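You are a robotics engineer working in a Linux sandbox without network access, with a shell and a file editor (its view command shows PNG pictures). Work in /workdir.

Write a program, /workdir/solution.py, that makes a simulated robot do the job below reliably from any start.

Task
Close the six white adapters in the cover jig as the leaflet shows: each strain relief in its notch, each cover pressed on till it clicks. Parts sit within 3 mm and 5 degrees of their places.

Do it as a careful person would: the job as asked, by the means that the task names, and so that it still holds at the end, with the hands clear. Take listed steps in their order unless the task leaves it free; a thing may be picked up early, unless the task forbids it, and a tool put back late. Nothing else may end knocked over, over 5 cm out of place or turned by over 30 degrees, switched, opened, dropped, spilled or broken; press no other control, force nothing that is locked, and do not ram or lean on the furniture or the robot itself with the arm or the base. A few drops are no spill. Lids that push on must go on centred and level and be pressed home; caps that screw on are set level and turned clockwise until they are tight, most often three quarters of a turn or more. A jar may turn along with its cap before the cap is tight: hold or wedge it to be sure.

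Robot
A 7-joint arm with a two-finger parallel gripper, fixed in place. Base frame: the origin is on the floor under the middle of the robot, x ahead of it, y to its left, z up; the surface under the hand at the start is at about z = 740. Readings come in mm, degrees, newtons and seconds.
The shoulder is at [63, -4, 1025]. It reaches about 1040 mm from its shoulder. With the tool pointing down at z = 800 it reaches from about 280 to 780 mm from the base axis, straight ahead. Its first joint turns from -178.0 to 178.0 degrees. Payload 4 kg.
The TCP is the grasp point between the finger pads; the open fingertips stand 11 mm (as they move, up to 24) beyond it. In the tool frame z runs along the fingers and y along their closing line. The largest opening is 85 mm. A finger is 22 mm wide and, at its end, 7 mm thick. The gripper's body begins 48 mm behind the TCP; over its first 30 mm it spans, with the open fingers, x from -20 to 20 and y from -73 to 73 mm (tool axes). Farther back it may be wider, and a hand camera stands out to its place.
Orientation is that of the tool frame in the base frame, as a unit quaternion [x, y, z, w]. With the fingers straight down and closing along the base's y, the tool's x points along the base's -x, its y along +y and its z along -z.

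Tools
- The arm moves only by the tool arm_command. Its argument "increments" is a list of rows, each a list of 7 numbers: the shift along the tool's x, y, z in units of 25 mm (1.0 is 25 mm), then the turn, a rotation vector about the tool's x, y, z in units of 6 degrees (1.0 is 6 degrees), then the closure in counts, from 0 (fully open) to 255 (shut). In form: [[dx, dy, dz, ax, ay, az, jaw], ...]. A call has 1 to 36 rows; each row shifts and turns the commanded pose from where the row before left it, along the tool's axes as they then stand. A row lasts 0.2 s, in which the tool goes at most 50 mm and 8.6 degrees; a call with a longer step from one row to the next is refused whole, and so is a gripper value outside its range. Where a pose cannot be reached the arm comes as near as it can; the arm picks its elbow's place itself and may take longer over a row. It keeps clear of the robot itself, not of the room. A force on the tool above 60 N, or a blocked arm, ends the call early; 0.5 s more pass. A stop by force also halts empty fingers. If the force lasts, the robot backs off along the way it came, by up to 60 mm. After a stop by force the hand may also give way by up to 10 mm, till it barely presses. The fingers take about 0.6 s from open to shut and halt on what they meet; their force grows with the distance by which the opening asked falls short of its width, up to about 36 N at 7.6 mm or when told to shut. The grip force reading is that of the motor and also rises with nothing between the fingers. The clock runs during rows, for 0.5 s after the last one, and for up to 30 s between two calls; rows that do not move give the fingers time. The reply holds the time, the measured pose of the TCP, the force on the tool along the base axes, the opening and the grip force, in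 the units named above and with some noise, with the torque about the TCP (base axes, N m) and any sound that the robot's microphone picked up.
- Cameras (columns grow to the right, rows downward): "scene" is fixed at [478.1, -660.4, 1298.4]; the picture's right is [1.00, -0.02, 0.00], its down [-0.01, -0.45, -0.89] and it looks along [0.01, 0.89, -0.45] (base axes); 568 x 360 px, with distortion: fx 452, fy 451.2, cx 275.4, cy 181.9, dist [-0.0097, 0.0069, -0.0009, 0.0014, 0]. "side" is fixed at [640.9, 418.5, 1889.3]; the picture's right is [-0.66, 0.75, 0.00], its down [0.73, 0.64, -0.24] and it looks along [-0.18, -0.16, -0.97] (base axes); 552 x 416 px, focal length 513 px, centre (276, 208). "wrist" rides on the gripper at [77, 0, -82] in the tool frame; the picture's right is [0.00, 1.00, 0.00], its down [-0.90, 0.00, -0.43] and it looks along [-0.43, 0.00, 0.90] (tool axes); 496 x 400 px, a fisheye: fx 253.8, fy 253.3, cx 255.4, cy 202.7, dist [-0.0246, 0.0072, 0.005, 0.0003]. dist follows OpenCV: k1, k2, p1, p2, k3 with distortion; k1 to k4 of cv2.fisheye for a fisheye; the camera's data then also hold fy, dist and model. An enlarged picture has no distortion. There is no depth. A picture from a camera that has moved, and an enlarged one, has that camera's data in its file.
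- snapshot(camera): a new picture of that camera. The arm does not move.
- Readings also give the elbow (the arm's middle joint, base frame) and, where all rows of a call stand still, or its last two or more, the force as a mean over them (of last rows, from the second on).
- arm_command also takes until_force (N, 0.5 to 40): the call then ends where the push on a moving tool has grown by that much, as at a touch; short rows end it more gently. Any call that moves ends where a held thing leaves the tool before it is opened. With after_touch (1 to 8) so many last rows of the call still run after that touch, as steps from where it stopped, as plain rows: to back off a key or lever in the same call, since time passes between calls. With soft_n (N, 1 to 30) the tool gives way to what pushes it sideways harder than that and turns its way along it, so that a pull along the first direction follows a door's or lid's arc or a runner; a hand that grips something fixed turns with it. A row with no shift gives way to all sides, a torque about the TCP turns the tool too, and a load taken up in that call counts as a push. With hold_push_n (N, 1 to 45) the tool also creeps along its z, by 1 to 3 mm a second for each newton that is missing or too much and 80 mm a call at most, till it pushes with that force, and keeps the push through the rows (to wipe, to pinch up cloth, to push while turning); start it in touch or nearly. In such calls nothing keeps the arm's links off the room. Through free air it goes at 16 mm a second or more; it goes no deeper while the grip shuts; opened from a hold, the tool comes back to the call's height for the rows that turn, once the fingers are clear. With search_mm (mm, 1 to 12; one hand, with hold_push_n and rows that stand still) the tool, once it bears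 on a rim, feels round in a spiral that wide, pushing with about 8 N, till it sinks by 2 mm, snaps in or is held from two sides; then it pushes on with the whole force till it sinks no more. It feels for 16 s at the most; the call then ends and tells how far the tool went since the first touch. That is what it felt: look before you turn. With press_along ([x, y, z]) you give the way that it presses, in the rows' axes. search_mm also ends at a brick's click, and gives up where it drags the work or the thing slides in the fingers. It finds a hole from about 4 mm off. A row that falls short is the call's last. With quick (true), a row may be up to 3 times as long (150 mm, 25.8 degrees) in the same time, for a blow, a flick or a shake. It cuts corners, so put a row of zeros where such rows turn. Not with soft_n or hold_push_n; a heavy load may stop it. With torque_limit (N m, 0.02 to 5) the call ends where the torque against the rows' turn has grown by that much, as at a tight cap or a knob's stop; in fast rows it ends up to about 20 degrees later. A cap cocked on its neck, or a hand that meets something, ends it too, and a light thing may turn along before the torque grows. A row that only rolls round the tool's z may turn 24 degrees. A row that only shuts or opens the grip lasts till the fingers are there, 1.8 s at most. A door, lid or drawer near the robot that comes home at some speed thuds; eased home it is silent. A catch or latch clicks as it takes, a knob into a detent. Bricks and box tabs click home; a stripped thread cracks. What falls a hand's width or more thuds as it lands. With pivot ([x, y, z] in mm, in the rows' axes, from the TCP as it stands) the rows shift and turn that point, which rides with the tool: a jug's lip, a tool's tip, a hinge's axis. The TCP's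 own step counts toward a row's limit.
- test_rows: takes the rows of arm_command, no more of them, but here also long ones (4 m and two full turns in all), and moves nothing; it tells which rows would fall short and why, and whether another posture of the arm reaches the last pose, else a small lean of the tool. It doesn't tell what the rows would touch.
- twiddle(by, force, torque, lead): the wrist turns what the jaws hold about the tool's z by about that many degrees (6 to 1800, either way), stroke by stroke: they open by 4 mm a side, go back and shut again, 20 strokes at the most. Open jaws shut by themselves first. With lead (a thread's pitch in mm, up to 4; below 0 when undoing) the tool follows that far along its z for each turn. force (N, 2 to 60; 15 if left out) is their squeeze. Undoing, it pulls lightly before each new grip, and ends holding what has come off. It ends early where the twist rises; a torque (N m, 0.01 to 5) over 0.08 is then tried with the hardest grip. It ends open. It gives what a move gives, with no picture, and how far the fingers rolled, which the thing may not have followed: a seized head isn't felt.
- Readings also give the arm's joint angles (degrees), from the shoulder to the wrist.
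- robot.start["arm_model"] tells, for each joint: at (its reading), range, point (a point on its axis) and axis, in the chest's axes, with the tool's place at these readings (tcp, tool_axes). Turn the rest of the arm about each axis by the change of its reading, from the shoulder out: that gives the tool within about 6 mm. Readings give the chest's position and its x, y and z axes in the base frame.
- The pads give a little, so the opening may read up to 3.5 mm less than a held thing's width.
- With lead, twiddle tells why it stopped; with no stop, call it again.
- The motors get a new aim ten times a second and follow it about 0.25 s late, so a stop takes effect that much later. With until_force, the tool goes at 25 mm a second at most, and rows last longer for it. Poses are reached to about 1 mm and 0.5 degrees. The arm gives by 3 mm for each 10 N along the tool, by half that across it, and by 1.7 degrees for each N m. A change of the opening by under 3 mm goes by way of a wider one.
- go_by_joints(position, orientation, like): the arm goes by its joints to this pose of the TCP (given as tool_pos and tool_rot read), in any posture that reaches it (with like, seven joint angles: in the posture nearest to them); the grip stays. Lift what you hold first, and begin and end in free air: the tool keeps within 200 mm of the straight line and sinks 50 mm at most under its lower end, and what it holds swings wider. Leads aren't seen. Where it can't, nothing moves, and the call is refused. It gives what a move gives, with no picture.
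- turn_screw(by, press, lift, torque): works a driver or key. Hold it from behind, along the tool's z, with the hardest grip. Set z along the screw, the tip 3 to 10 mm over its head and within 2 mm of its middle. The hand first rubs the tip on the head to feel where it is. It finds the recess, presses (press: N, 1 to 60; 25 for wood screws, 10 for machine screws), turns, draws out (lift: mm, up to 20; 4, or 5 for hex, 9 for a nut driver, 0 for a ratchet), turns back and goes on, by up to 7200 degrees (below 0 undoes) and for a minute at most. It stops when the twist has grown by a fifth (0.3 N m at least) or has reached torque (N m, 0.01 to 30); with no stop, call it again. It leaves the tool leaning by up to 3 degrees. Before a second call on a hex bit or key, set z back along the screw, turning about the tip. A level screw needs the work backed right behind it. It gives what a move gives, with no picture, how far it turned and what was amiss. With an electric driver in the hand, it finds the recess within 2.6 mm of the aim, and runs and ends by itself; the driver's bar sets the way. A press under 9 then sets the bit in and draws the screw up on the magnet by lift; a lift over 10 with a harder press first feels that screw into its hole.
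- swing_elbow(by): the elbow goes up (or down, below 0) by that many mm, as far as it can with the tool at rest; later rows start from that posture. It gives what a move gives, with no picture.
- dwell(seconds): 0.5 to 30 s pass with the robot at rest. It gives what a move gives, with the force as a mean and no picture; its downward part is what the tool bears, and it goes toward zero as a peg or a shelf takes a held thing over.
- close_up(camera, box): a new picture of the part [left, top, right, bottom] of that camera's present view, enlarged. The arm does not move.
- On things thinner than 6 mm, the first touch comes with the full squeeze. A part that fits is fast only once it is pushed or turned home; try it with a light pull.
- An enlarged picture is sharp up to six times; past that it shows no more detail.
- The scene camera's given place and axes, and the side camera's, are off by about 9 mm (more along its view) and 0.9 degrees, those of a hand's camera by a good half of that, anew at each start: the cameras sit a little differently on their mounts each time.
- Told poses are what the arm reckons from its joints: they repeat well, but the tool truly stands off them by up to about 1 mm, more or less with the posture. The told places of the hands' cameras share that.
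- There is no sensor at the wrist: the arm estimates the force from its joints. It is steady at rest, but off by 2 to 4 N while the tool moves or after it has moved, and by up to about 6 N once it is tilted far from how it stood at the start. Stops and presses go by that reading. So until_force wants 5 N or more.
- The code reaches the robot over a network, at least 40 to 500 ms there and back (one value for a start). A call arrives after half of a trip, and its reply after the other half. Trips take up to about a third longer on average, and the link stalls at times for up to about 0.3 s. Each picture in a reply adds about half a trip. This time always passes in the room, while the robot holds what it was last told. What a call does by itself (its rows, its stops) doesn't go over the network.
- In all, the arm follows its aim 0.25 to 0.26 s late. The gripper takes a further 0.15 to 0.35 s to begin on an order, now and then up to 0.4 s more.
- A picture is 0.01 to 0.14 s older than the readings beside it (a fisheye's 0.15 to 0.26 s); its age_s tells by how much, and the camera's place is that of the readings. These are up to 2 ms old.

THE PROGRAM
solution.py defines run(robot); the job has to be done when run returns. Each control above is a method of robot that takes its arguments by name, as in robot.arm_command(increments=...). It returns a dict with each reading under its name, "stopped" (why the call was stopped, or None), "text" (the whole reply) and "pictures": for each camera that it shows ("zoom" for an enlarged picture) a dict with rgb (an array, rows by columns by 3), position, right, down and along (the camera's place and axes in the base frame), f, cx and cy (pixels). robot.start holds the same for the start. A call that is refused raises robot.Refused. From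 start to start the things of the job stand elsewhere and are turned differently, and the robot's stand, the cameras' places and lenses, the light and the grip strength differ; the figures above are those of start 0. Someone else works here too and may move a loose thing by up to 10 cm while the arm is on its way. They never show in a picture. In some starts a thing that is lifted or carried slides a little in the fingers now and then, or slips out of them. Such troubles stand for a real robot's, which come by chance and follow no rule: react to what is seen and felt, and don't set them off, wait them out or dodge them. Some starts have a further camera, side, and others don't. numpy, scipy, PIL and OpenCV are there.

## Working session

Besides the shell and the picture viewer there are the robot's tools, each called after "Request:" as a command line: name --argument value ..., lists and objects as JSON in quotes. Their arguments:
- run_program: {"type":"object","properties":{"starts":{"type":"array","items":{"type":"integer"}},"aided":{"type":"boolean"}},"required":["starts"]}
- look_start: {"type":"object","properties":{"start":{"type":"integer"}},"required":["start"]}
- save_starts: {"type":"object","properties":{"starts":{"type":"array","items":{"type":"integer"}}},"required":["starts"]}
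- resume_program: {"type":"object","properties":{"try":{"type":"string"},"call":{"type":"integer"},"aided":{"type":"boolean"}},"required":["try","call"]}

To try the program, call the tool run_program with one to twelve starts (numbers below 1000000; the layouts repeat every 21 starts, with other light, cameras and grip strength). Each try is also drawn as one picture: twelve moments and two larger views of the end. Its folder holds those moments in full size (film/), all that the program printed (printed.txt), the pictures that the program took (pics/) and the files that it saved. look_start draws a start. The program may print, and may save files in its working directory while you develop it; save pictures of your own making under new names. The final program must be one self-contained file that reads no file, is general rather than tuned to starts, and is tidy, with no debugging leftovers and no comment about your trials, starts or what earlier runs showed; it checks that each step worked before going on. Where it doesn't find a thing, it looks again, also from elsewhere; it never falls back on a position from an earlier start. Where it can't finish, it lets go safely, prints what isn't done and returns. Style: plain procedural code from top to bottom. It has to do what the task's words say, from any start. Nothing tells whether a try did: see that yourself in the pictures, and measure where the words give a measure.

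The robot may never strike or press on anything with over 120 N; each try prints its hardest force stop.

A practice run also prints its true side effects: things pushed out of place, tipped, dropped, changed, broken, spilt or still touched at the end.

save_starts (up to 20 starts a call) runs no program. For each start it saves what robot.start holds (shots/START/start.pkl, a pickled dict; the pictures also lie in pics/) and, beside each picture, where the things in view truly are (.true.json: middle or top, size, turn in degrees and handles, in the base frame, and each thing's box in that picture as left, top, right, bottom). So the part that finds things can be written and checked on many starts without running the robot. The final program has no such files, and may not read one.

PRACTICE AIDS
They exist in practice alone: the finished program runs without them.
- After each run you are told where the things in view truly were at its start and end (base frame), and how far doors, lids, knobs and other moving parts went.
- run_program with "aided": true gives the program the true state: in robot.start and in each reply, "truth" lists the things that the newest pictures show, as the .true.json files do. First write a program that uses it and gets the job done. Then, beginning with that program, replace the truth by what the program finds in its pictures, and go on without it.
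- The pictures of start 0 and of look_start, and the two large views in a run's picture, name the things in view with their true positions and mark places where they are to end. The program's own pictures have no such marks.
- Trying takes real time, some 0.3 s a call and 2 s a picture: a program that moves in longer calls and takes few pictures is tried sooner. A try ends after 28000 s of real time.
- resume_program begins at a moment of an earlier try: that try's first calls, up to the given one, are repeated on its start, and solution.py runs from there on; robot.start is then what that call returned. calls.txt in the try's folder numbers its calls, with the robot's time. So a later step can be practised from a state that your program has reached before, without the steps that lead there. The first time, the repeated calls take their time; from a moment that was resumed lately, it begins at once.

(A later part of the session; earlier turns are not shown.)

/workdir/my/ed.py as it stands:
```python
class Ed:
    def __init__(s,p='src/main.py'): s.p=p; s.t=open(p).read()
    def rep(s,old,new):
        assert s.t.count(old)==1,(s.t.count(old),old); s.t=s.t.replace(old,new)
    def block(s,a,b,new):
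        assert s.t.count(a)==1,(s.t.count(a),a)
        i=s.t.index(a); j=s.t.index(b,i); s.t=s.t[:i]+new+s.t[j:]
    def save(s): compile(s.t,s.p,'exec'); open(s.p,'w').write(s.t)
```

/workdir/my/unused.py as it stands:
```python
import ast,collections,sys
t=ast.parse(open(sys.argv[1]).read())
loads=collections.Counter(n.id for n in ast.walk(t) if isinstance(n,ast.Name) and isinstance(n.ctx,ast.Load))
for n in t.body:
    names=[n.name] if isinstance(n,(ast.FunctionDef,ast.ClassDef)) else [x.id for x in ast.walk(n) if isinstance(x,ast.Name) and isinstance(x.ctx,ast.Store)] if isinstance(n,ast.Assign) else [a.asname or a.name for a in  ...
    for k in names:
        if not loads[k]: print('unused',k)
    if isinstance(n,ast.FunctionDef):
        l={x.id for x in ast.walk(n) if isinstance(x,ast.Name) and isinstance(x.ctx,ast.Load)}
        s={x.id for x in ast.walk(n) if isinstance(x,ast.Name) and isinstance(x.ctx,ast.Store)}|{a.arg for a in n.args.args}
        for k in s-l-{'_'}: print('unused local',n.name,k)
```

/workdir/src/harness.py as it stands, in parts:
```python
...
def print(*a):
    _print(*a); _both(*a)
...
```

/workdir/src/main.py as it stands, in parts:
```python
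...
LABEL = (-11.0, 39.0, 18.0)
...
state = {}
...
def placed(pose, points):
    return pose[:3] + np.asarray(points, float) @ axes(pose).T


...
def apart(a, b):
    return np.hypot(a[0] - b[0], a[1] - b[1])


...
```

```bash
cd /workdir; for d in runs/043_*; do echo "### $d $(grep -c '^== square' $d/printed.txt) squares, $(grep -c '^== tuck' $d/printed.txt) tucks, clicks $(grep -c "heard.*\(snap\|click\)" $d/printed.txt)"; grep -E 'Setb|Not done|closed\.|left the|clicked|pop' $d/printed.txt | cut -c1-170; done; python3 my/tab.py runs/043_* | cut -c1-220 | tail -90
```

```text
### runs/043_start106 0 squares, 0 tucks, clicks 6
   !! 219 ['stopped in row 11: the held thing left the tool; the commanded pose is now the measured one']
Setback: the hand did not get where it should (stopped in row 11: the held thing left the tool; the commanded pose is now the measured one)
Setback: the fingers did not close squarely on a cover
6 of 6 adapters are closed.
### runs/043_start107 4 squares, 0 tucks, clicks 6
6 of 6 adapters are closed.
### runs/043_start109 2 squares, 1 tucks, clicks 6
   !! 56 ['stopped in row 26: the held thing left the tool; the commanded pose is now the measured one']
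Setback: the hand did not get where it should (stopped in row 26: the held thing left the tool; the commanded pose is now the measured one)
6 of 6 adapters are closed.
### runs/043_start110 3 squares, 0 tucks, clicks 6
6 of 6 adapters are closed.
### runs/043_start111 0 squares, 0 tucks, clicks 6
6 of 6 adapters are closed.
### runs/043_start112 2 squares, 0 tucks, clicks 6
Setback: a cover is no longer where it was
6 of 6 adapters are closed.
### runs/043_start115 1 squares, 0 tucks, clicks 6
6 of 6 adapters are closed.
### runs/043_start117 6 squares, 0 tucks, clicks 6
6 of 6 adapters are closed.
### runs/043_start118 0 squares, 0 tucks, clicks 6
6 of 6 adapters are closed.
### runs/043_start119 1 squares, 0 tucks, clicks 6
6 of 6 adapters are closed.
### runs/043_start121 1 squares, 0 tucks, clicks 6
6 of 6 adapters are closed.
### runs/043_start123 1 squares, 1 tucks, clicks 6
6 of 6 adapters are closed.
# 043_start106 the hand did not get where it should (stoppe; the fingers did not close squarely on a cove; 6 of 6
  0 g(-1 0 0/-1 0) PUT c(-1 0 -1/-1 1)
  1 g(0 1 0/0 0) PUT c(0 0 2/0 1)
  2 g(-1 0 0/-1 0) PUT c(-2 0 -1/-2 1)
  3 g(0 0 0/0 0) PUT c(1 2 2/1 2)
  4 g(0 0 1/0 0) PUT c(0 0 1/0 1)
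  5 g(0 0 0/0 0) PUT c(-1 0 1/-1 1)
# 043_start107 NUDGE; 6 of 6
  0 g(0 0 0/0 1) PUT c(0 -1 4/0 3) c(0 0 -1/0 1)
  1 g(0 0 0/0 0) PUT c(0 0 4/0 3) c(-1 2 -2/-1 2)
  2 g(0 1 0/0 1) PUT c(0 0 2/0 1)
  3 g(0 0 0/0 0) PUT c(2 0 0/1 0)
  4 p7:3.0 g(-5 0 -2/-5 2) g(-3 -1 0/-3 1) PUT c(-4 -1 0/-4 1) c(-3 -1 0/-3 1)
  5 g(0 0 2/0 1) PUT c(0 0 1/0 1)
# 043_start109 the hand did not get where it should (stoppe; 6 of 6
  0 g(0 0 0/0 0) PUT c(-1 0 0/0 0)
  1 g(1 1 16/1 16) g(0 2 -1/-1 2) WIRE g(-1 2 -1/-1 2) PUT c(0 2 6/0 6) c(-1 2 -2/-1 2)
  2 g(-1 1 0/-1 0) PUT c(-1 0 0/-1 0)
  3 g(0 1 0/0 1) PUT c(0 1 -1/0 0)
  4 g(0 0 0/-1 1) PUT c(-1 0 1/-1 0)
  5 g(0 0 0/0 0) PUT c(-1 0 2/-1 2)
# 043_start110 6 of 6
  0 p7:5.8 p7:1.7 p7:5.3 g(-2 0 1/-2 0) PUT c(-1 0 14/0 12) c(-1 1 -1/0 2)
  1 p7:3.1 g(0 1 1/0 1) PUT c(0 1 2/0 1)
  2 g(-2 0 1/-2 1) PUT c(-2 1 2/-2 2)
  3 g(1 2 1/1 1) PUT c(0 3 4/0 3) c(0 2 2/0 3)
  4 g(0 0 0/0 0) PUT c(0 0 0/0 1)
  5 g(0 0 1/0 0) PUT c(1 0 4/0 3) c(0 1 -1/0 1)
# 043_start111 NUDGE; 6 of 6
  0 g(0 0 0/0 1) PUT c(0 0 0/0 1)
  1 g(0 1 2/0 0) PUT c(0 1 2/0 1)
  2 g(0 2 1/0 1) PUT c(0 2 0/0 1)
  3 g(0 1 1/0 0) PUT c(0 1 2/0 1)
  4 g(0 0 1/-1 0) PUT c(-1 0 1/-1 0)
  5 g(1 1 1/1 0) PUT c(0 0 2/0 1)
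# 043_start112 a cover is no longer where it was; 6 of 6
  0 g(0 0 0/0 0) PUT c(0 0 0/0 0)
  1 g(0 0 1/0 1) PUT c(-1 1 2/-1 2)
  2 g(0 1 0/0 0) PUT c(0 2 1/0 1)
  3 g(1 1 0/1 0) PUT c(0 1 3/0 3) c(1 2 0/1 1)
  4 p7:2.8 g(-1 1 0/-1 1) PUT c(-1 1 -1/0 1)
  5 g(0 1 1/0 1) PUT c(-1 1 3/0 4) c(-1 2 -1/0 1)
# 043_start115 NUDGE; 6 of 6
  0 g(-1 0 1/-1 0) PUT c(1 0 -1/1 0)
  1 g(0 1 0/0 0) PUT c(0 1 1/0 1)
  2 g(0 1 -1/0 0) PUT c(-1 0 0/-1 1)
  3 g(0 0 0/0 0) PUT c(0 0 0/0 0)
  4 g(0 0 0/0 0) PUT c(0 0 -1/0 1)
  5 g(0 1 -1/0 1) PUT c(0 0 4/1 5) c(2 1 -1/2 1)
# 043_start117 6 of 6
  0 g(-1 0 0/-1 0) PUT c(0 0 0/0 1)
  1 g(0 0 2/0 0) PUT c(0 0 11/0 10) c(-1 2 0/-1 1)
  2 g(-1 1 1/-1 0) PUT c(-2 0 2/-2 1)
  3 g(0 0 1/0 1) PUT c(1 1 7/0 7) c(1 1 -4/1 4) c(1 1 2/1 1)
  4 g(-5 0 -3/-5 2) g(-3 0 1/-3 1) PUT c(-3 1 2/-2 1) c(0 1 0/0 2)
  5 g(0 1 1/0 0) PUT c(-1 1 4/-2 5) c(-2 1 -1/-2 1)
# 043_start118 6 of 6
  0 g(-1 -1 1/-1 1) PUT c(-1 -1 1/-1 1)
  1 g(0 1 1/0 0) PUT c(1 0 1/1 1)
  2 g(-1 1 1/-1 1) PUT c(-1 0 1/-1 2)
  3 g(1 1 1/1 0) PUT c(1 1 1/1 1)
  4 g(0 0 0/0 0) PUT c(0 0 0/0 0)
  5 g(0 0 0/0 1) PUT c(0 -1 0/0 1)
# 043_start119 NUDGE; 6 of 6
  0 p7:4.1 g(-1 -1 0/-1 1) PUT c(0 -1 4/0 5) c(-1 0 1/-1 1)
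  1 p7:2.5 p7:2.6 p7:2.5 p7:5.6 p7:5.5 g(2 0 -1/1 1) PUT c(2 1 0/2 0)
  2 g(0 0 -1/-1 0) PUT c(-1 1 -2/-1 1) p25:-1.4
  3 g(0 1 0/0 0) PUT c(1 1 1/1 2) p25:-1.9
  4 p7:1.9 g(0 1 0/0 0) PUT c(-1 0 0/-1 1)
  5 g(1 1 0/1 0) PUT c(0 0 2/0 2) p25:-2.5
# 043_start121 6 of 6
  0 p7:2.2 g(-1 0 2/-1 1) PUT c(0 0 1/0 1)
  1 g(0 1 2/0 1) PUT c(1 0 2/1 1)
  2 g(-1 0 1/-1 0) PUT c(-1 0 3/-2 2)
  3 g(0 1 1/0 0) PUT c(0 1 2/0 1)
  4 g(1 0 1/1 0) PUT c(0 0 0/0 1)
  5 g(0 0 3/-1 2) PUT c(-1 0 3/-1 2) c(-1 1 0/-1 1)
# 043_start123 6 of 6
  0 g(1 0 0/1 1) PUT c(1 0 1/1 2)
  1 g(-1 1 0/-1 1) PUT c(-2 0 -2/-1 1)
  2 g(-1 1 0/-1 0) PUT c(-1 1 0/-1 0)
  3 g(0 0 1/0 1) WIRE g(0 0 1/0 1) PUT c(0 0 5/1 6) c(0 0 0/0 1)
  4 g(2 0 -1/2 0) PUT c(2 0 -3/1 2)
  5 g(0 0 0/0 0) PUT c(1 0 -1/1 1)
```

```bash
cd /workdir; grep -nE -A32 '!! 219' runs/043_start106/printed.txt | cut -c1-250; echo; grep -B6 -A3 'did not close squarely' runs/043_start106/moves.txt | cut -c1-200; echo; awk '/== fit_relief \(1\)/{f=1} f{print} /@ 1 gauge/{if(f)exit}' runs/043_start119/moves.txt | cut -c1-190
```

```text
119:   !! 219 ['stopped in row 11: the held thing left the tool; the commanded pose is now the measured one']
120-Setback: the hand did not get where it should (stopped in row 11: the held thing left the tool; the commanded pose is now the measured one)
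121-== survey (0) t=347.2 call 221
122-measure_cover ([-6.32 127.68 36.37 0.27 0.28 0.3]) -> [-6.49 128.04 37.36 0.26 -0.05 0.1]
123-measure_cover ([-6.7 214.23 39.39 0.51 -2.96 1.74]) -> [-6.59 213.93 37.23 0.41 -0.47 0.75]
124-measure_cover ([118.19 338.41 9.56 -125.83 0.09 -0.04]) -> [118.01 338.23 10.14 -125.8 0.09 -0.04]
125-measure_cover ([-51.84 -329.1 11.29 -9.94 -1.19 -0.03]) -> [-51.83 -329.06 11.17 -9.76 -0.08 -0.13]
126-survey (0) -> ([118.01 338.23 10.14 -125.8 0.09 -0.04], [-51.83 -329.06 11.17 -9.76 -0.08 -0.13])
127-== survey (1) t=358.9 call 233
128-measure_cover ([115.28 339.78 11 -126 -0 0]) -> [117.15 338.14 10.43 -125.77 -0 0]
129-survey (1) -> ([117.15 338.14 10.43 -125.77 -0 0])
130-free_spot  -> [80 340 11 260 0 0]
131-== shift_cover ([117.15 338.14 10.43 -125.77 -0 0], [1.33 -0 6.36 180 8 0], [80 340 11 260 0 0]) t=365.8 call 238
132-== pick_cover ([117.15 338.14 10.43 -125.77 -0 0], [1.33 -0 6.36 180 8 0]) t=365.8 call 238
133-measure_cover ([117.15 338.14 10.43 -125.77 -0 0]) -> [116.76 338.71 10.68 -125.83 -0 0]
134-pick_cover ([117.15 338.14 10.43 -125.77 -0 0], [1.33 -0 6.36 180 8 0]) -> [0.07 0 -6.91 -179.84 7.82 0]
135-press ([79.82 339 17.83 79.84 7.82 0.02], 6, 2) -> 7.88
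136-== survey (1) t=386.1 call 249
137-measure_cover ([78.82 339.89 11 -102 -0 0]) -> [80.13 338.63 10.67 -100 -0 0]
138-survey (1) -> ([80.13 338.63 10.67 -100 -0 0])
139-fit_adapter  -> ([-5.15 42.26 -0.24 0.09 0 0], [], 0.0166)
140-measure_adapter (2) -> [-5.15 42.26 -0.24 0.09 0 0]
141-== pick_cover ([80.13 338.63 10.67 -100 -0 0], [0 0 5.02 0 -0 0]) t=394.6 call 256
142-measure_cover ([80.13 338.63 10.67 -100 -0 0]) -> [80.81 339.14 11.4 -99.96 -0 0]
143-pick_cover ([80.13 338.63 10.67 -100 -0 0], [0 0 5.02 0 -0 0]) -> [-0.22 0 -5.11 0.01 0.15 0]
144-== put_cover_on ([-0.22 0 -5.11 0.01 0.15 0], 2) t=405.9 call 262
145-measure_cover ([-4.23 42.03 75.3 0.15 0.21 -0.15], 18, 0, (0, -5, -10)) -> [-4.08 42.24 74.95 -0.12 0.12 0.47]
146-measure_cover ([-5.49 42.04 54.65 -0.12 0.16 -0.04], 18, 0, (0, -5, -10)) -> [-5.43 42.06 54.88 -0.06 0.21 -0.16]
147-measure_cover ([-5.15 42.2 46.68 -0.06 0.21 -0.16], 18, 0, (0, -5, -10)) -> [-5.22 42.14 46.38 -0.02 0.13 -0.21]
148-   !! 270 ['heard: snap']
149-press ([-5.08 42.13 42.99 0.24 -0.02 -0.45], 8) -> -0.181
150-== confirm_cover (2) t=422.4 call 272
151-measure_cover ([-5.15 42.26 37.46 0.09 -0 0]) -> [-4.45 42.16 37.15 0.49 0.25 -0.35]

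measure_cover ([-186 -398.13 11.82 -50.14 -0 0]) -> [-185.11 -398.51 11.48 -50.62 -0 0]
   291 t=445.4 move1 f=None at [-185.08 -398.21 46.51 -50.38 0.01 -0.11] err [0.03 0.31 0.01 0.24 0.01 -0.11] F [-0.8, 0.9, -0.2] w 79.2 j [4, 43, 11, 94, -11, 44, 6] 
   292 t=447.4 move1 f=9 at [-184.79 -398.63 28.91 -50.84 0.12 -0.11] err [0.32 -0.11 0.41 -0.22 0.12 -0.11] F [-0.3, 0.8, -0.2] w 79.2 j [4, 45, 11, 94, -11, 42, 6] 
   293 t=449.3 move1 f=9 at [-185.37 -397.64 16.11 -50.38 0.01 -0.11] err [-0.26 0.87 -0.39 0.24 0.01 -0.11] F [0.6, 1.0, 0.2] w 79.2 j [3, 46, 10, 95, -12, 40, 7] 
   294 t=451.3 move0 f=None at [-185.37 -397.64 16.11 -50.38 0.01 -0.11] err  F [0.7, 0.8, -0.1] w 0.0 j [3, 46, 10, 95, -12, 40, 7] 
   295 t=453.1 move0 f=None at [-185.37 -397.64 16.11 -50.38 0.01 -0.11] err  F [0.5, 0.8, -0.1] w 78.5 j [3, 46, 10, 95, -12, 40, 7] 
Setback: the fingers did not close squarely on a cover
   296 t=454.9 move1 f=None at [-184.73 -397.99 90.41 -50.38 0.01 -0.11] err [0.64 -0.35 0.41 0 0 0] F [-0.8, 0.0, -0.9] w 78.5 j [4, 39, 12, 92, -10, 50, 5] 
== survey (0) t=454.9 call 296
   297 t=457.5 move3 f=None at [-60.22 -230.66 180.91 0.02 20.11 -0.15] err [-0.22 -0.66 0.91 0.02 0.11 -0.15] F [0.0, 0.2, -1.5] w 85.1 j [7, 23, -11, 105, -9, 35, 35] 

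== fit_relief (1) t=75.5 call 46
   47 t=77.5 move3 f=None at [-75.42 136.14 95.06 -0.3 -0.26 -0.02] err [-0.17 -0.32 0.09 -0.3 -0.26 -0.02] F [0.4, -0.8, 0.1] w 20.4 j [60, 45, 8, 78, -6, 58, -7] 
fit_adapter  -> ([-4.64 128.47 -0.09 -0.09 0 0], [], 0.0106)
measure_adapter (1) -> [-4.64 128.47 -0.09 -0.09 0 0]
   49 t=79.1 move3 f=None at [-149.84 106.68 89.36 -0.15 0.19 0.17] err [-0.34 0.03 -0.61 -0.06 0.19 0.17] F [0.1, 0.5, 0.6] w 20.4 j [59, 36, 7, 97, -6, 47, -4] 
match_relief (view20, [-55.67 112.25 17.31 -0.09 -0 0], 3.5, 16, -10, 15) -> (0, [-65.67 112.27 17.31 -0.09 -0 0])
match_relief (view20, [-73.67 112.28 4.76 -0.09 0 0], 28, 180, -6, 24) -> (0.963, [-76.21 112.71 4.76 9.91 -0 0])
== seat_relief ([-76.21 112.71 4.76 9.91 -0 0], [-4.64 128.47 -0.09 -0.09 0 0]) t=79.1 call 50
== pick_relief ([-76.21 112.71 4.76 9.91 -0 0]) t=79.1 call 50
   51 t=81.3 move3 f=None at [-91.43 109.58 60.36 9.95 -0 -0] err [0.44 -0.4 -0.1 0.04 0 -0] F [-0.9, -0.8, 0.7] w 20.4 j [56, 45, 4, 85, -4, 50, 4] 
   52 t=83.5 move1 f=9 at [-92.21 110.07 36.56 9.95 -0.05 -0.1] err [-0.33 0.09 0.1 0.04 -0.05 -0.1] F [0.8, 0.1, 0.8] w 20.4 j [56, 47, 4, 86, -4, 47, 4] 
   53 t=84.9 move1 f=9 at [-91.86 110.28 30.46 9.95 -0.05 -0.1] err [0.02 0.31 -0 0.04 -0.05 -0.1] F [0.4, -0.2, 1.5] w 20.4 j [56, 48, 4, 86, -4, 46, 4] 
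   54 t=86.1 move1 f=9 at [-89.73 110.42 28.36 9.95 -0.05 -0.1] err [-0.32 0.01 -0.1 0.04 -0.05 -0.1] F [0.1, -0.7, 1.0] w 20.4 j [56, 48, 4, 86, -4, 46, 4] 
   55 t=87.3 move1 f=9 at [-88.39 110.21 26.06 9.85 0.36 0.2] err [1.02 -0.2 -0.4 -0.06 0.36 0.2] F [0.7, -0.1, -0.6] w 20.4 j [56, 48, 4, 86, -4, 46, 4] 
   56 t=88.7 move0 f=None at [-88.32 110.28 26.06 9.85 0.41 0.04] err  F [0.5, 0.3, -0.4] w 9.5 j [56, 48, 4, 86, -4, 46, 4] 
pick_relief ([-76.21 112.71 4.76 9.91 -0 0]) -> [12.29 0 -21.37 0 -0 -0]
   57 t=90.7 move2 f=None at [-88.4 100.45 31.56 0.1 0.11 -0.04] err [-0.43 0.15 0.87 0.2 0.11 -0.04] F [-0.5, 0.6, -0.2] w 9.5 j [57, 48, 7, 86, -8, 47, -2] 
   58 t=96.9 move5 f=None at [-68.03 111.6 46.56 -0.05 -0.53 0.22] err [-0.07 -0.67 -0.63 0.05 -0.53 0.22] F [0.3, -0.5, -0.8] w 9.5 j [57, 49, 7, 79, -7, 52, -3] 
   59 t=98.1 move1 f=None at [-67.6 112.59 44.26 -0.05 0.19 0.17] err [0.36 0.31 -0.43 0.04 0.19 0.17] F [0.9, -1.2, 0.1] w 9.5 j [58, 49, 7, 80, -7, 51, -3] 
   60 t=100.8 move1 f=7 at [-67.6 112.59 41.16 -0.05 0.19 0.17] err [0.36 0.31 9.67 0.04 0.19 0.17] F [-0.5, 0.2, 1.5] w 9.5 j [58, 49, 7, 80, -7, 51, -3] STOP stopped in row 11:
press ([-67.96 112.27 38.69 -0.09 -0 0], 7, 0.7) -> 2.47
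   61 t=102.2 move1 f=None at [-68.94 112.52 44.66 -0.05 -0.19 -0.17] err [0.01 0.24 -0.03 0.04 -0.19 -0.17] F [0.1, -0.4, -0.3] w 9.5 j [58, 49, 7, 80, -7, 52, -4] 
   62 t=105.0 move1 f=7 at [-69.01 112.59 41.26 -0.05 -0.19 -0.17] err [-0.06 0.31 9.77 0.04 -0.19 -0.17] F [1.5, -0.8, 0.8] w 9.5 j [58, 49, 7, 80, -7, 51, -4] STOP stopped in row 11:
press ([-68.96 112.27 38.69 -0.09 -0 0], 7, 0.7) -> 2.57
   63 t=106.6 move1 f=None at [-67.25 111.67 43.76 -0.56 0.15 0.06] err [-0.29 -0.6 -0.93 -0.47 0.15 0.06] F [0.9, 0.2, 0.5] w 9.5 j [58, 49, 7, 80, -7, 51, -4] 
   64 t=109.6 move1 f=7 at [-66.47 111.88 41.16 -0.05 0.41 0.08] err [0.49 -0.39 9.67 0.04 0.41 0.08] F [1.5, -0.8, 1.0] w 9.5 j [58, 49, 7, 80, -7, 50, -3] STOP stopped in row 12:
press ([-66.96 112.27 38.69 -0.09 -0 0], 7, 0.7) -> 2.47
   65 t=111.2 move1 f=None at [-70.78 112.8 44.66 -0.05 -0.15 -0.06] err [-0.82 0.53 -0.03 0.05 -0.15 -0.06] F [0.7, 0.1, -1.5] w 9.5 j [58, 49, 7, 80, -7, 51, -4] 
   66 t=113.3 move1 f=7 at [-70.64 112.66 44.26 -0.05 -0.09 -0.21] err [-0.68 0.39 12.77 0.05 -0.09 -0.21] F [-0.3, -0.4, 0.1] w 9.5 j [58, 49, 7, 80, -7, 51, -4] STOP stopped in row 8: 
press ([-69.96 112.27 38.69 -0.09 -0 0], 7, 0.7) -> 5.57
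   67 t=115.0 move1 f=None at [-66.04 111.88 44.16 -0.05 -0.15 -0.06] err [-0.09 -0.39 -0.53 0.05 -0.15 -0.06] F [0.1, -0.8, -1.3] w 9.5 j [58, 49, 7, 79, -7, 52, -4] 
   68 t=117.0 move1 f=7 at [-65.97 111.95 44.16 -0.05 -0.15 -0.06] err [-0.02 -0.32 12.67 0.05 -0.15 -0.06] F [-0.5, -1.5, -0.4] w 9.5 j [58, 49, 7, 79, -7, 52, -4] STOP stopped in row 7: 
press ([-65.96 112.27 38.69 -0.09 -0 0], 7, 0.7) -> 5.47
   69 t=118.4 move0 f=None at [-65.83 111.95 44.16 -0.05 -0.15 -0.06] err  F [0.0, -0.9, -1.1] w 20.4 j [58, 49, 7, 79, -7, 52, -4] 
   70 t=120.0 move1 f=None at [-66.04 112.02 89.96 -0.05 -0.15 -0.06] err [-0.21 0.07 -0.04 0 0 0] F [0.7, 0.2, 0.1] w 20.4 j [58, 46, 7, 77, -6, 58, -4] 
   71 t=122.0 move3 f=None at [-134.58 156.51 69.96 -0.05 0.09 0.21] err [-0.15 -0.12 -0.01 0.05 0.09 0.21] F [1.2, -0.2, 0.6] w 20.4 j [64, 41, 6, 92, -6, 47, -10] 
   73 t=124.6 move3 f=None at [-134.42 56.67 70.16 -0.41 0.15 0.06] err [0.16 0.04 0.19 -0.32 0.15 0.06] F [0.3, -0.9, 0.4] w 20.4 j [52, 39, 6, 96, -5, 45, 1] 
@ 1 gauge [-0.7  0.9  0.9  1.5  0.5 -1.4] view 22 [-59.  -17.   16.2] yaw 1 tilt 1
```

```bash
cd /workdir; python3 my/tab.py runs/032_* runs/033_* runs/041_* runs/042_* runs/043_* | awk '/^#/{r=$2} /p7:.*p7:/{print r, $0}' | cut -c1-170; python3 my/tab.py runs/032_* runs/033_* runs/041_* runs/042_* runs/043_* | grep -c 'p7:'; grep -h 'Setback' runs/032_*/printed.txt runs/033_*/printed.txt runs/043_*/printed.txt | cut -c1-70 | sort | uniq -c
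```

```text
032_start14   3 12/0/20 p7:5.6 p7:5.6 g(0 0 0/0 0) PUT c(0 1 6/-1 6) c(0 0 5/-1 4) c(0 0 4/-1 3) c(1 0 5/0 4) c(-1 0 3/-2 3)
032_start2   4 8/-6/12 p7:3.0 p7:2.9 p7:3.9 p7:2.9 p7:5.4 g(-2 2 0/-2 2) g(0 2 0/0 2) g(2 3 -1/1 3) g(-1 -1 2/-1 1) PUT c(-2 0 1/-2 1)
041_start57   2 p7:1.9 p7:1.9 p7:2.0 p7:1.6 p7:1.8 g(0 1 -1/0 1)
041_start57   3 p7:5.6 p7:5.5 g(0 2 -1/0 1)
042_start57   0 p7:3.2 p7:3.0 p7:5.7 p7:2.7 p7:5.6 g(1 6 0/1 6) g(1 -1 0/1 1) PUT c(-1 -1 0/-1 1)
043_start110   0 p7:5.8 p7:1.7 p7:5.3 g(-2 0 1/-2 0) PUT c(-1 0 14/0 12) c(-1 1 -1/0 2)
043_start119   1 p7:2.5 p7:2.6 p7:2.5 p7:5.6 p7:5.5 g(2 0 -1/1 1) PUT c(2 1 0/2 0)
28
      7 Setback: a cover is no longer where it was
      1 Setback: a finger met something on its way down to a cover
     12 Setback: the fingers did not close squarely on a cover
      1 Setback: the hand did not get where it should (stopped in row 10: the 
      1 Setback: the hand did not get where it should (stopped in row 11: the 
      1 Setback: the hand did not get where it should (stopped in row 26: the 
      1 Setback: the hand did not get where it should (stopped in row 3: the f
      1 Setback: the hand did not get where it should (stopped in row 3: the h
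      2 Setback: the hand did not get where it should (stopped in row 9: the h
```

```bash
cd /workdir; cat > /tmp/e.py <<'E'
import sys; sys.path.insert(0,'my')
from ed import Ed
e=Ed()
e.rep("for ahead in (0, -1, 1, -2, 2):","for ahead in (0, -1, 1, -2, 2, 0):")
e.rep('''            missing = "its cover" if index in state["reliefs fitted"] else "its strain relief and its cover"
            print(f"Not done: adapter {index + 1} still needs {missing} fitted.")
''','''            print(f"Not done: adapter {index + 1} is not closed.")
''')
e.rep('''            label = placed(guess, [np.mean(LABEL[:2]), 0, 0])
            if all(apart(label, placed(other, [np.mean(LABEL[:2]), 0, 0])) > 30 for other in covers):
''','''            if all(apart(placed(guess, label), placed(other, label)) > 30 for other in covers):
''')
e.rep('''    """The covers on the jig, against it and close by."""
    covers = []
''','''    """The covers on the jig, against it and close by."""
    covers, label = [], (np.mean(LABEL[:2]), 0, 0)
''')
e.rep('''FLIP = np.array([0.0, 0, 0, 0, 0, 180])
SQUARED = np.array([1, 0, 1, 1, 1, 0])
''','''FLIP = np.array([0.0, 0, 0, 0, 0, 180])
''')
e.rep('''TILTS = (0, 8, 16, 22, 28, 33, 38, 43, 48)
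''','''TILTS = (0, 8, 16, 22, 28, 33, 38, 43, 48)

# What is left of a cover's pose in the hand once the shutting fingers have centred and levelled it.
CLAMPED = np.array([1, 0, 1, 1, 1, 0])
''')
e.t=e.t.replace('SQUARED','CLAMPED')
e.save()
E
python3 /tmp/e.py; awk 'length>120' src/main.py; python3 my/unused.py src/main.py; cat src/main.py src/harness.py src/x11.py > solution.py; sed -n '/^def is_stray/,/^def cover_grasp/p' src/main.py
```

```text
unused run
def is_stray(cover):
    """Whether a cover lies on something or leans against it, as after a fall."""
    return cover[2] > TABLE + COVER_HEIGHT + 5


def covers_beside(side):
    """The covers on the table left (1) or right (-1) of the jig. Also notes where the table is bare."""
    centre = make(0, 380 * side, TABLE + COVER_HEIGHT)
    cells = state["table cells"]
    bare, covers = np.zeros(cells.shape[:2], bool), []
    seats = [join(state["adapters"][index], COVER_SEAT) for index in state["closed"]]
    for x, tilt, top_row in ((-130, 8, 60), (-50, 24, 0)):
        travel(make(x, 330 * side, 215, 15 * side, tilt))
        view = snapshot()
        red, green, blue = colours(view, cells)
        bare |= (green > 1.08 * red + 2) & (green > 0.97 * blue) & (2 * green > 1.1 * (red + blue))
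        hits = []
        for plane in (centre, raised(centre, 28)):
            hits += search(view, whiteness(view), cover_template(2.0), 2.0, plane, 340, range(0, 360, 6), least=0.55)
        tried = []
        for _, hit in sorted(hits, key=lambda hit: -hit[0]):
            known = any(apart(hit, other) < 45 for other in covers + tried) or any(apart(hit, s) < 25 for s in seats)
            if known or project(view, hit[:3])[1] < top_row:
                continue
            tried.append(hit)
            cover = measure_cover(hit, heights=(0, -12, 12))
            if cover is not None:
                covers.append(cover)
    region = cells[..., 1] * side > 80
    state["bare table"][region] = bare[region]
    if bare[region].sum() > 2000:
        state["wall"] = np.percentile(cells[region & bare][:, 0], 99.5)
    return covers


def dark_patches(view):
    """For each patch darker than its surroundings, the corners of the parallelogram most like it, anticlockwise."""
    image = np.log(whiteness(view) + 15)
    darkness = cv2.GaussianBlur(image, (0, 0), 3.5) - cv2.GaussianBlur(image, (0, 0), 1.0)
    for level in (0.008, 0.016, 0.028):
        for contour in cv2.findContours((darkness > level).astype(np.uint8), cv2.RETR_LIST, cv2.CHAIN_APPROX_NONE)[0]:
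            moments = cv2.moments(cv2.convexHull(contour))
            area = moments["m00"]
            if 800 < area < 20000 and cv2.contourArea(contour, oriented=True) < 0:
                centre = np.array([moments["m10"], moments["m01"]]) / area
                spread = np.array([[moments["mu20"], moments["mu11"]], [moments["mu11"], moments["mu02"]]])
                stretch = np.linalg.cholesky(6 * spread / area)
                square = [1, 1j] @ np.linalg.solve(stretch, (contour[:, 0] - centre).T)
                angles = np.angle((square ** 4).sum()) / 4 - np.arange(4) * np.pi / 2
                yield centre + np.c_[np.cos(angles), np.sin(angles)] @ stretch.T


def label_guesses(view):
    """Rough poses of the covers in an enlarged picture, however they lean, from their labels' corners; best first."""
    back, front, half = LABEL
    label = np.array([(back, -half, 0), (front, -half, 0), (front, half, 0), (back, half, 0)])
    lens = np.array([[view["f"], 0, view["cx"]], [0, view["f"], view["cy"]], [0, 0, 1]])
    image, template = whiteness(view), cover_template(1.0)[8:-8, 8:-8]
    top = grid(COVER_LENGTH / 2 - 2, COVER_WIDTH / 2 - 2, 1.0)
    guesses = []
    for corners, turn in itertools.product(dark_patches(view), range(4)):
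        solutions = cv2.solvePnPGeneric(label, np.roll(corners, turn, 0), lens, None, flags=cv2.SOLVEPNP_IPPE)
        for spin, shift in zip(*solutions[1:3]):
            if np.isfinite(spin).all():
                guess = join(camera(view), pose_from(shift[:, 0], cv2.Rodrigues(spin)[0]))
                if lean(guess) < 70 and TABLE - 10 < guess[2] < 85:
                    guesses.append((likeness(sample(image, project(view, placed(guess, top))), template)[0, 0], guess))
    return [guess for score, guess in sorted(guesses, key=lambda item: -item[0]) if score > 0.4]


def covers_round_jig():
    """The covers on the jig, against it and close by."""
    covers, label = [], (np.mean(LABEL[:2]), 0, 0)
    for y in np.array([230, 75, -75, -230]) * (1 if hand()[1] > 0 else -1):
        travel(make(-60, y, 180, 0, 20))
        view = close_up(make(0, y), 170)
        for guess in label_guesses(view):
            if all(apart(placed(guess, label), placed(other, label)) > 30 for other in covers):
                cover = fit_label(view, guess, 6)
                cover = None if cover is None else measure_cover(cover)
                if cover is not None:
                    covers.append(cover)
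    return covers


def survey(side):
    """Look for loose covers left (1) or right (-1) of the jig, or round the jig itself (0)."""
    state["jaw"] = JAW_OPEN
    covers = []
    for cover in covers_beside(side) if side else covers_round_jig():
        index = min(range(6), key=lambda index: apart(state["adapters"][index], cover))
        adapter = state["adapters"][index]
        if index not in state["closed"] or np.linalg.norm((join(adapter, COVER_SEAT) - cover)[:3]) > 12:
            covers.append(cover)
        elif apart(adapter, cover) > 1.2:
            # A closed adapter that was knocked aside in its nest.
            state["adapters"][index] = make(*cover[:2], adapter[2], cover[3])
    elsewhere = [old for old in state["loose covers"] if all(apart(old, new) > 45 for new in covers)
                 and (side != 0 if is_stray(old) else apart(old, (0, 380 * side)) > 280)]
    state["loose covers"] = elsewhere + covers
    return covers


# ---------------------------------------------------------------- bringing covers within reach

def cover_grasp(heading=0, offset=0, tilt=0):
```

Request:
run_program --starts '[126,129,134,137,143,145]' --aided true

```text
start 126: the program ran to its end; ended at 732 s after 509 calls; force stops 0; side effects: none; picture: runs/044_start126/film.png
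truly, at the start (base frame, mm): open white adapter middle [366.0, 500.0, 764.0], turned -45.0 degrees; open white adapter middle [426.0, 439.0, 764.0], turned -45.0 degrees; open white adapter middle [487.0, 378.0, 764.0], turned -45.0 degrees; open white adapter middle [548.0, 317.0, 764.0], turned -45.0 degrees; open white adapter middle [609.0, 257.0, 764.0], turned -45.0 degrees; open white adapter middle [670.0, 196.0, 764.0], turned -45.0 degrees; white strain relief middle [318.0, 437.0, 753.0], turned -57.0 degrees; white strain relief middle [383.0, 372.0, 753.0], turned -35.0 degrees; white strain relief middle [440.0, 314.0, 753.0], turned -53.0 degrees; white strain relief middle [505.0, 249.0, 753.0], turned -31.0 degrees; white strain relief middle [561.0, 193.0, 753.0], turned -55.0 degrees; white strain relief middle [626.0, 129.0, 753.0], turned -36.0 degrees; white adapter cover middle [188.0, 452.0, 749.0], turned 18.0 degrees; white adapter cover middle [225.0, 576.0, 749.0], turned 22.0 degrees; white adapter cover middle [406.0, 672.0, 749.0], turned 19.0 degrees; white adapter cover middle [898.0, 160.0, 749.0], turned 82.0 degrees
truly, at the end (base frame, mm): open white adapter middle [366.0, 500.0, 764.0], turned -45.0 degrees; open white adapter middle [426.0, 440.0, 764.0], turned -45.0 degrees; open white adapter middle [487.0, 378.0, 764.0], turned -45.0 degrees; open white adapter middle [548.0, 317.0, 764.0], turned -45.0 degrees; open white adapter middle [609.0, 257.0, 764.0], turned -45.0 degrees; open white adapter middle [670.0, 196.0, 764.0], turned -45.0 degrees; white strain relief middle [337.0, 448.0, 765.0], turned -45.0 degrees; white strain relief middle [397.0, 387.0, 765.0], turned -45.0 degrees; white strain relief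 middle [458.0, 326.0, 765.0], turned -45.0 degrees; white strain relief middle [519.0, 265.0, 765.0], turned -45.0 degrees; white strain relief middle [580.0, 205.0, 766.0], turned -46.0 degrees; white strain relief middle [640.0, 144.0, 765.0], turned -46.0 degrees; white adapter cover middle [366.0, 500.0, 776.0], turned -45.0 degrees; white adapter cover middle [426.0, 440.0, 776.0], turned -45.0 degrees; white adapter cover middle [487.0, 378.0, 776.0], turned -45.0 degrees; white adapter cover middle [609.0, 257.0, 776.0], turned -45.0 degrees

start 129: the program ran to its end; ended at 709 s after 496 calls; force stops 0; side effects: none; picture: runs/044_start129/film.png
truly, at the start (base frame, mm): open white adapter middle [295.0, 500.0, 764.0], turned -45.0 degrees; open white adapter middle [356.0, 439.0, 764.0], turned -45.0 degrees; open white adapter middle [416.0, 378.0, 764.0], turned -45.0 degrees; open white adapter middle [477.0, 317.0, 764.0], turned -45.0 degrees; open white adapter middle [538.0, 257.0, 764.0], turned -45.0 degrees; open white adapter middle [599.0, 196.0, 764.0], turned -45.0 degrees; white strain relief middle [247.0, 437.0, 753.0], turned -57.0 degrees; white strain relief middle [312.0, 372.0, 753.0], turned -35.0 degrees; white strain relief middle [369.0, 314.0, 753.0], turned -53.0 degrees; white strain relief middle [434.0, 249.0, 753.0], turned -31.0 degrees; white strain relief middle [491.0, 193.0, 753.0], turned -55.0 degrees; white strain relief middle [555.0, 129.0, 753.0], turned -36.0 degrees; white adapter cover middle [60.0, 494.0, 749.0], turned 22.0 degrees; white adapter cover middle [167.0, 572.0, 749.0], turned 77.0 degrees; white adapter cover middle [273.0, 704.0, 749.0], turned 104.0 degrees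; white adapter cover middle [894.0, 197.0, 749.0], turned -87.0 degrees
truly, at the end (base frame, mm): open white adapter middle [295.0, 500.0, 764.0], turned -44.0 degrees; open white adapter middle [356.0, 439.0, 764.0], turned -44.0 degrees; open white adapter middle [417.0, 378.0, 764.0], turned -45.0 degrees; open white adapter middle [477.0, 317.0, 764.0], turned -45.0 degrees; open white adapter middle [538.0, 256.0, 764.0], turned -44.0 degrees; open white adapter middle [599.0, 195.0, 764.0], turned -45.0 degrees; white strain relief middle [266.0, 447.0, 765.0], turned -45.0 degrees; white strain relief middle [327.0, 386.0, 765.0], turned -44.0 degrees; white strain relief middle [387.0, 325.0, 765.0], turned -46.0 degrees; white strain relief middle [448.0, 264.0, 766.0], turned -44.0 degrees; white strain relief middle [510.0, 204.0, 765.0], turned -46.0 degrees; white strain relief middle [570.0, 143.0, 765.0], turned -45.0 degrees; white adapter cover middle [295.0, 500.0, 776.0], turned -45.0 degrees; white adapter cover middle [356.0, 439.0, 776.0], turned -44.0 degrees; white adapter cover middle [477.0, 317.0, 776.0], turned -45.0 degrees; white adapter cover middle [417.0, 378.0, 776.0], turned -45.0 degrees

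start 134: the program ran to its end; ended at 1001 s after 709 calls; force stops 0; side effects: none; picture: runs/044_start134/film.png
truly, at the start (base frame, mm): open white adapter middle [330.0, 465.0, 764.0], turned -45.0 degrees; open white adapter middle [391.0, 404.0, 764.0], turned -45.0 degrees; open white adapter middle [452.0, 343.0, 764.0], turned -45.0 degrees; open white adapter middle [513.0, 282.0, 764.0], turned -45.0 degrees; open white adapter middle [573.0, 221.0, 764.0], turned -45.0 degrees; open white adapter middle [634.0, 161.0, 764.0], turned -45.0 degrees; white strain relief middle [282.0, 401.0, 753.0], turned -57.0 degrees; white strain relief middle [347.0, 336.0, 753.0], turned -35.0 degrees; white strain relief middle [405.0, 279.0, 753.0], turned -53.0 degrees; white strain relief middle [470.0, 214.0, 753.0], turned -31.0 degrees; white strain relief middle [526.0, 158.0, 753.0], turned -55.0 degrees; white strain relief middle [590.0, 93.0, 753.0], turned -36.0 degrees; white adapter cover middle [95.0, 444.0, 749.0], turned -107.0 degrees; white adapter cover middle [189.0, 536.0, 749.0], turned 80.0 degrees; white adapter cover middle [280.0, 634.0, 749.0], turned -107.0 degrees; white adapter cover middle [867.0, 202.0, 749.0], turned -41.0 degrees
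truly, at the end (base frame, mm): open white adapter middle [330.0, 465.0, 764.0], turned -45.0 degrees; open white adapter middle [391.0, 404.0, 764.0], turned -45.0 degrees; open white adapter middle [452.0, 342.0, 764.0], turned -45.0 degrees; open white adapter middle [513.0, 282.0, 764.0], turned -45.0 degrees; open white adapter middle [574.0, 221.0, 764.0], turned -45.0 degrees; open white adapter middle [635.0, 160.0, 764.0], turned -45.0 degrees; white strain relief middle [301.0, 413.0, 765.0], turned -45.0 degrees; white strain relief middle [362.0, 351.0, 765.0], turned -44.0 degrees; white strain relief middle [422.0, 290.0, 765.0], turned -46.0 degrees; white strain relief middle [484.0, 230.0, 765.0], turned -45.0 degrees; white strain relief middle [545.0, 169.0, 766.0], turned -46.0 degrees; white strain relief middle [605.0, 108.0, 766.0], turned -45.0 degrees; white adapter cover middle [330.0, 465.0, 776.0], turned -45.0 degrees; white adapter cover middle [391.0, 404.0, 776.0], turned -45.0 degrees; white adapter cover middle [452.0, 342.0, 776.0], turned -45.0 degrees; white adapter cover middle [531.0, 267.0, 777.0], turned -45.0 degrees

start 137: the program ran to its end; ended at 1191 s after 634 calls; force stops 0; side effects: none; picture: runs/044_start137/film.png
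truly, at the start (base frame, mm): open white adapter middle [512.0, 295.0, 764.0], turned -90.0 degrees; open white adapter middle [512.0, 209.0, 764.0], turned -90.0 degrees; open white adapter middle [512.0, 123.0, 764.0], turned -90.0 degrees; open white adapter middle [512.0, 37.0, 764.0], turned -90.0 degrees; open white adapter middle [512.0, -49.0, 764.0], turned -90.0 degrees; open white adapter middle [512.0, -135.0, 764.0], turned -90.0 degrees; white strain relief middle [433.0, 284.0, 753.0], turned -102.0 degrees; white strain relief middle [433.0, 193.0, 753.0], turned -80.0 degrees; white strain relief middle [433.0, 111.0, 753.0], turned -98.0 degrees; white strain relief middle [433.0, 19.0, 753.0], turned -76.0 degrees; white strain relief middle [433.0, -60.0, 753.0], turned -100.0 degrees; white strain relief middle [433.0, -151.0, 753.0], turned -81.0 degrees; white adapter cover middle [338.0, 433.0, 749.0], turned -141.0 degrees; white adapter cover middle [713.0, 362.0, 749.0], turned -82.0 degrees; white adapter cover middle [695.0, 480.0, 749.0], turned -99.0 degrees; white adapter cover middle [689.0, -286.0, 749.0], turned 100.0 degrees
truly, at the end (base frame, mm): open white adapter middle [512.0, 296.0, 764.0], turned -90.0 degrees; open white adapter middle [512.0, 210.0, 764.0], turned -90.0 degrees; open white adapter middle [512.0, 123.0, 764.0], turned -90.0 degrees; open white adapter middle [512.0, 37.0, 764.0], turned -91.0 degrees; open white adapter middle [512.0, -48.0, 764.0], turned -90.0 degrees; open white adapter middle [512.0, -135.0, 764.0], turned -91.0 degrees; white strain relief middle [455.0, 280.0, 766.0], turned -91.0 degrees; white strain relief middle [454.0, 194.0, 765.0], turned -91.0 degrees; white strain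 relief middle [454.0, 107.0, 765.0], turned -91.0 degrees; white strain relief middle [454.0, 22.0, 765.0], turned -89.0 degrees; white strain relief middle [454.0, -64.0, 766.0], turned -91.0 degrees; white strain relief middle [454.0, -150.0, 765.0], turned -91.0 degrees; white adapter cover middle [512.0, 296.0, 776.0], turned -90.0 degrees; white adapter cover middle [512.0, 123.0, 776.0], turned -90.0 degrees; white adapter cover middle [512.0, 210.0, 776.0], turned -91.0 degrees; white adapter cover middle [512.0, -48.0, 776.0], turned -90.0 degrees

start 143: the program ran to its end; ended at 1105 s after 624 calls; force stops 0; side effects: none; picture: runs/044_start143/film.png
truly, at the start (base frame, mm): open white adapter middle [512.0, 95.0, 764.0], turned -90.0 degrees; open white adapter middle [512.0, 9.0, 764.0], turned -90.0 degrees; open white adapter middle [512.0, -77.0, 764.0], turned -90.0 degrees; open white adapter middle [512.0, -163.0, 764.0], turned -90.0 degrees; open white adapter middle [512.0, -249.0, 764.0], turned -90.0 degrees; open white adapter middle [512.0, -335.0, 764.0], turned -90.0 degrees; white strain relief middle [433.0, 84.0, 753.0], turned -102.0 degrees; white strain relief middle [433.0, -7.0, 753.0], turned -80.0 degrees; white strain relief middle [433.0, -89.0, 753.0], turned -98.0 degrees; white strain relief middle [434.0, -181.0, 753.0], turned -76.0 degrees; white strain relief middle [433.0, -260.0, 753.0], turned -100.0 degrees; white strain relief middle [433.0, -351.0, 753.0], turned -81.0 degrees; white adapter cover middle [332.0, 183.0, 749.0], turned -159.0 degrees; white adapter cover middle [448.0, 234.0, 749.0], turned 156.0 degrees; white adapter cover middle [688.0, 182.0, 749.0],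 turned -136.0 degrees; white adapter cover middle [700.0, -495.0, 749.0], turned 66.0 degrees
truly, at the end (base frame, mm): open white adapter middle [512.0, 95.0, 764.0], turned -90.0 degrees; open white adapter middle [512.0, 8.0, 764.0], turned -90.0 degrees; open white adapter middle [512.0, -77.0, 764.0], turned -90.0 degrees; open white adapter middle [512.0, -163.0, 764.0], turned -90.0 degrees; open white adapter middle [512.0, -249.0, 764.0], turned -90.0 degrees; open white adapter middle [513.0, -334.0, 764.0], turned -90.0 degrees; white strain relief middle [455.0, 79.0, 766.0], turned -90.0 degrees; white strain relief middle [454.0, -8.0, 765.0], turned -91.0 degrees; white strain relief middle [454.0, -93.0, 765.0], turned -91.0 degrees; white strain relief middle [455.0, -179.0, 766.0], turned -89.0 degrees; white strain relief middle [455.0, -265.0, 766.0], turned -91.0 degrees; white strain relief middle [455.0, -350.0, 766.0], turned -90.0 degrees; white adapter cover middle [512.0, 95.0, 776.0], turned -89.0 degrees; white adapter cover middle [512.0, 8.0, 776.0], turned -90.0 degrees; white adapter cover middle [512.0, -77.0, 776.0], turned -90.0 degrees; white adapter cover middle [512.0, -249.0, 776.0], turned -90.0 degrees

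start 145: the program ran to its end; ended at 1041 s after 739 calls; force stops 0; side effects: none; picture: runs/044_start145/film.png
truly, at the start (base frame, mm): open white adapter middle [330.0, 606.0, 764.0], turned -45.0 degrees; open white adapter middle [391.0, 545.0, 764.0], turned -45.0 degrees; open white adapter middle [452.0, 484.0, 764.0], turned -45.0 degrees; open white adapter middle [513.0, 424.0, 764.0], turned -45.0 degrees; open white adapter middle [573.0, 363.0, 764.0], turned -45.0 degrees; open white adapter middle [634.0, 302.0, 764.0], turned -45.0 degrees; white strain relief middle [282.0, 543.0, 753.0], turned -57.0 degrees; white strain relief middle [347.0, 478.0, 753.0], turned -35.0 degrees; white strain relief middle [405.0, 420.0, 753.0], turned -53.0 degrees; white strain relief middle [470.0, 355.0, 753.0], turned -31.0 degrees; white strain relief middle [526.0, 299.0, 753.0], turned -55.0 degrees; white strain relief middle [590.0, 235.0, 753.0], turned -36.0 degrees; white adapter cover middle [94.0, 631.0, 749.0], turned -168.0 degrees; white adapter cover middle [222.0, 693.0, 749.0], turned 28.0 degrees; white adapter cover middle [396.0, 784.0, 749.0], turned -137.0 degrees; white adapter cover middle [832.0, 225.0, 749.0], turned 73.0 degrees
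truly, at the end (base frame, mm): open white adapter middle [329.0, 606.0, 764.0], turned -45.0 degrees; open white adapter middle [392.0, 545.0, 764.0], turned -45.0 degrees; open white adapter middle [452.0, 485.0, 764.0], turned -44.0 degrees; open white adapter middle [513.0, 424.0, 764.0], turned -45.0 degrees; open white adapter middle [574.0, 363.0, 764.0], turned -45.0 degrees; open white adapter middle [634.0, 301.0, 764.0], turned -45.0 degrees; white strain relief middle [300.0, 554.0, 765.0], turned -43.0 degrees; white strain relief middle [363.0, 493.0, 765.0], turned -46.0 degrees; white strain relief middle [423.0, 432.0, 765.0], turned -46.0 degrees; white strain relief middle [483.0, 371.0, 765.0], turned -45.0 degrees; white strain relief middle [544.0, 311.0, 765.0], turned -45.0 degrees; white strain relief middle [605.0, 248.0, 765.0], turned -45.0 degrees; white adapter cover middle [329.0, 606.0, 776.0], turned -45.0 degrees; white adapter cover middle [230.0, 683.0, 749.0], turned -45.0 degrees; white adapter cover middle [375.0, 762.0, 749.0], turned -133.0 degrees; white adapter cover middle [513.0, 424.0, 776.0], turned -45.0 degrees
```

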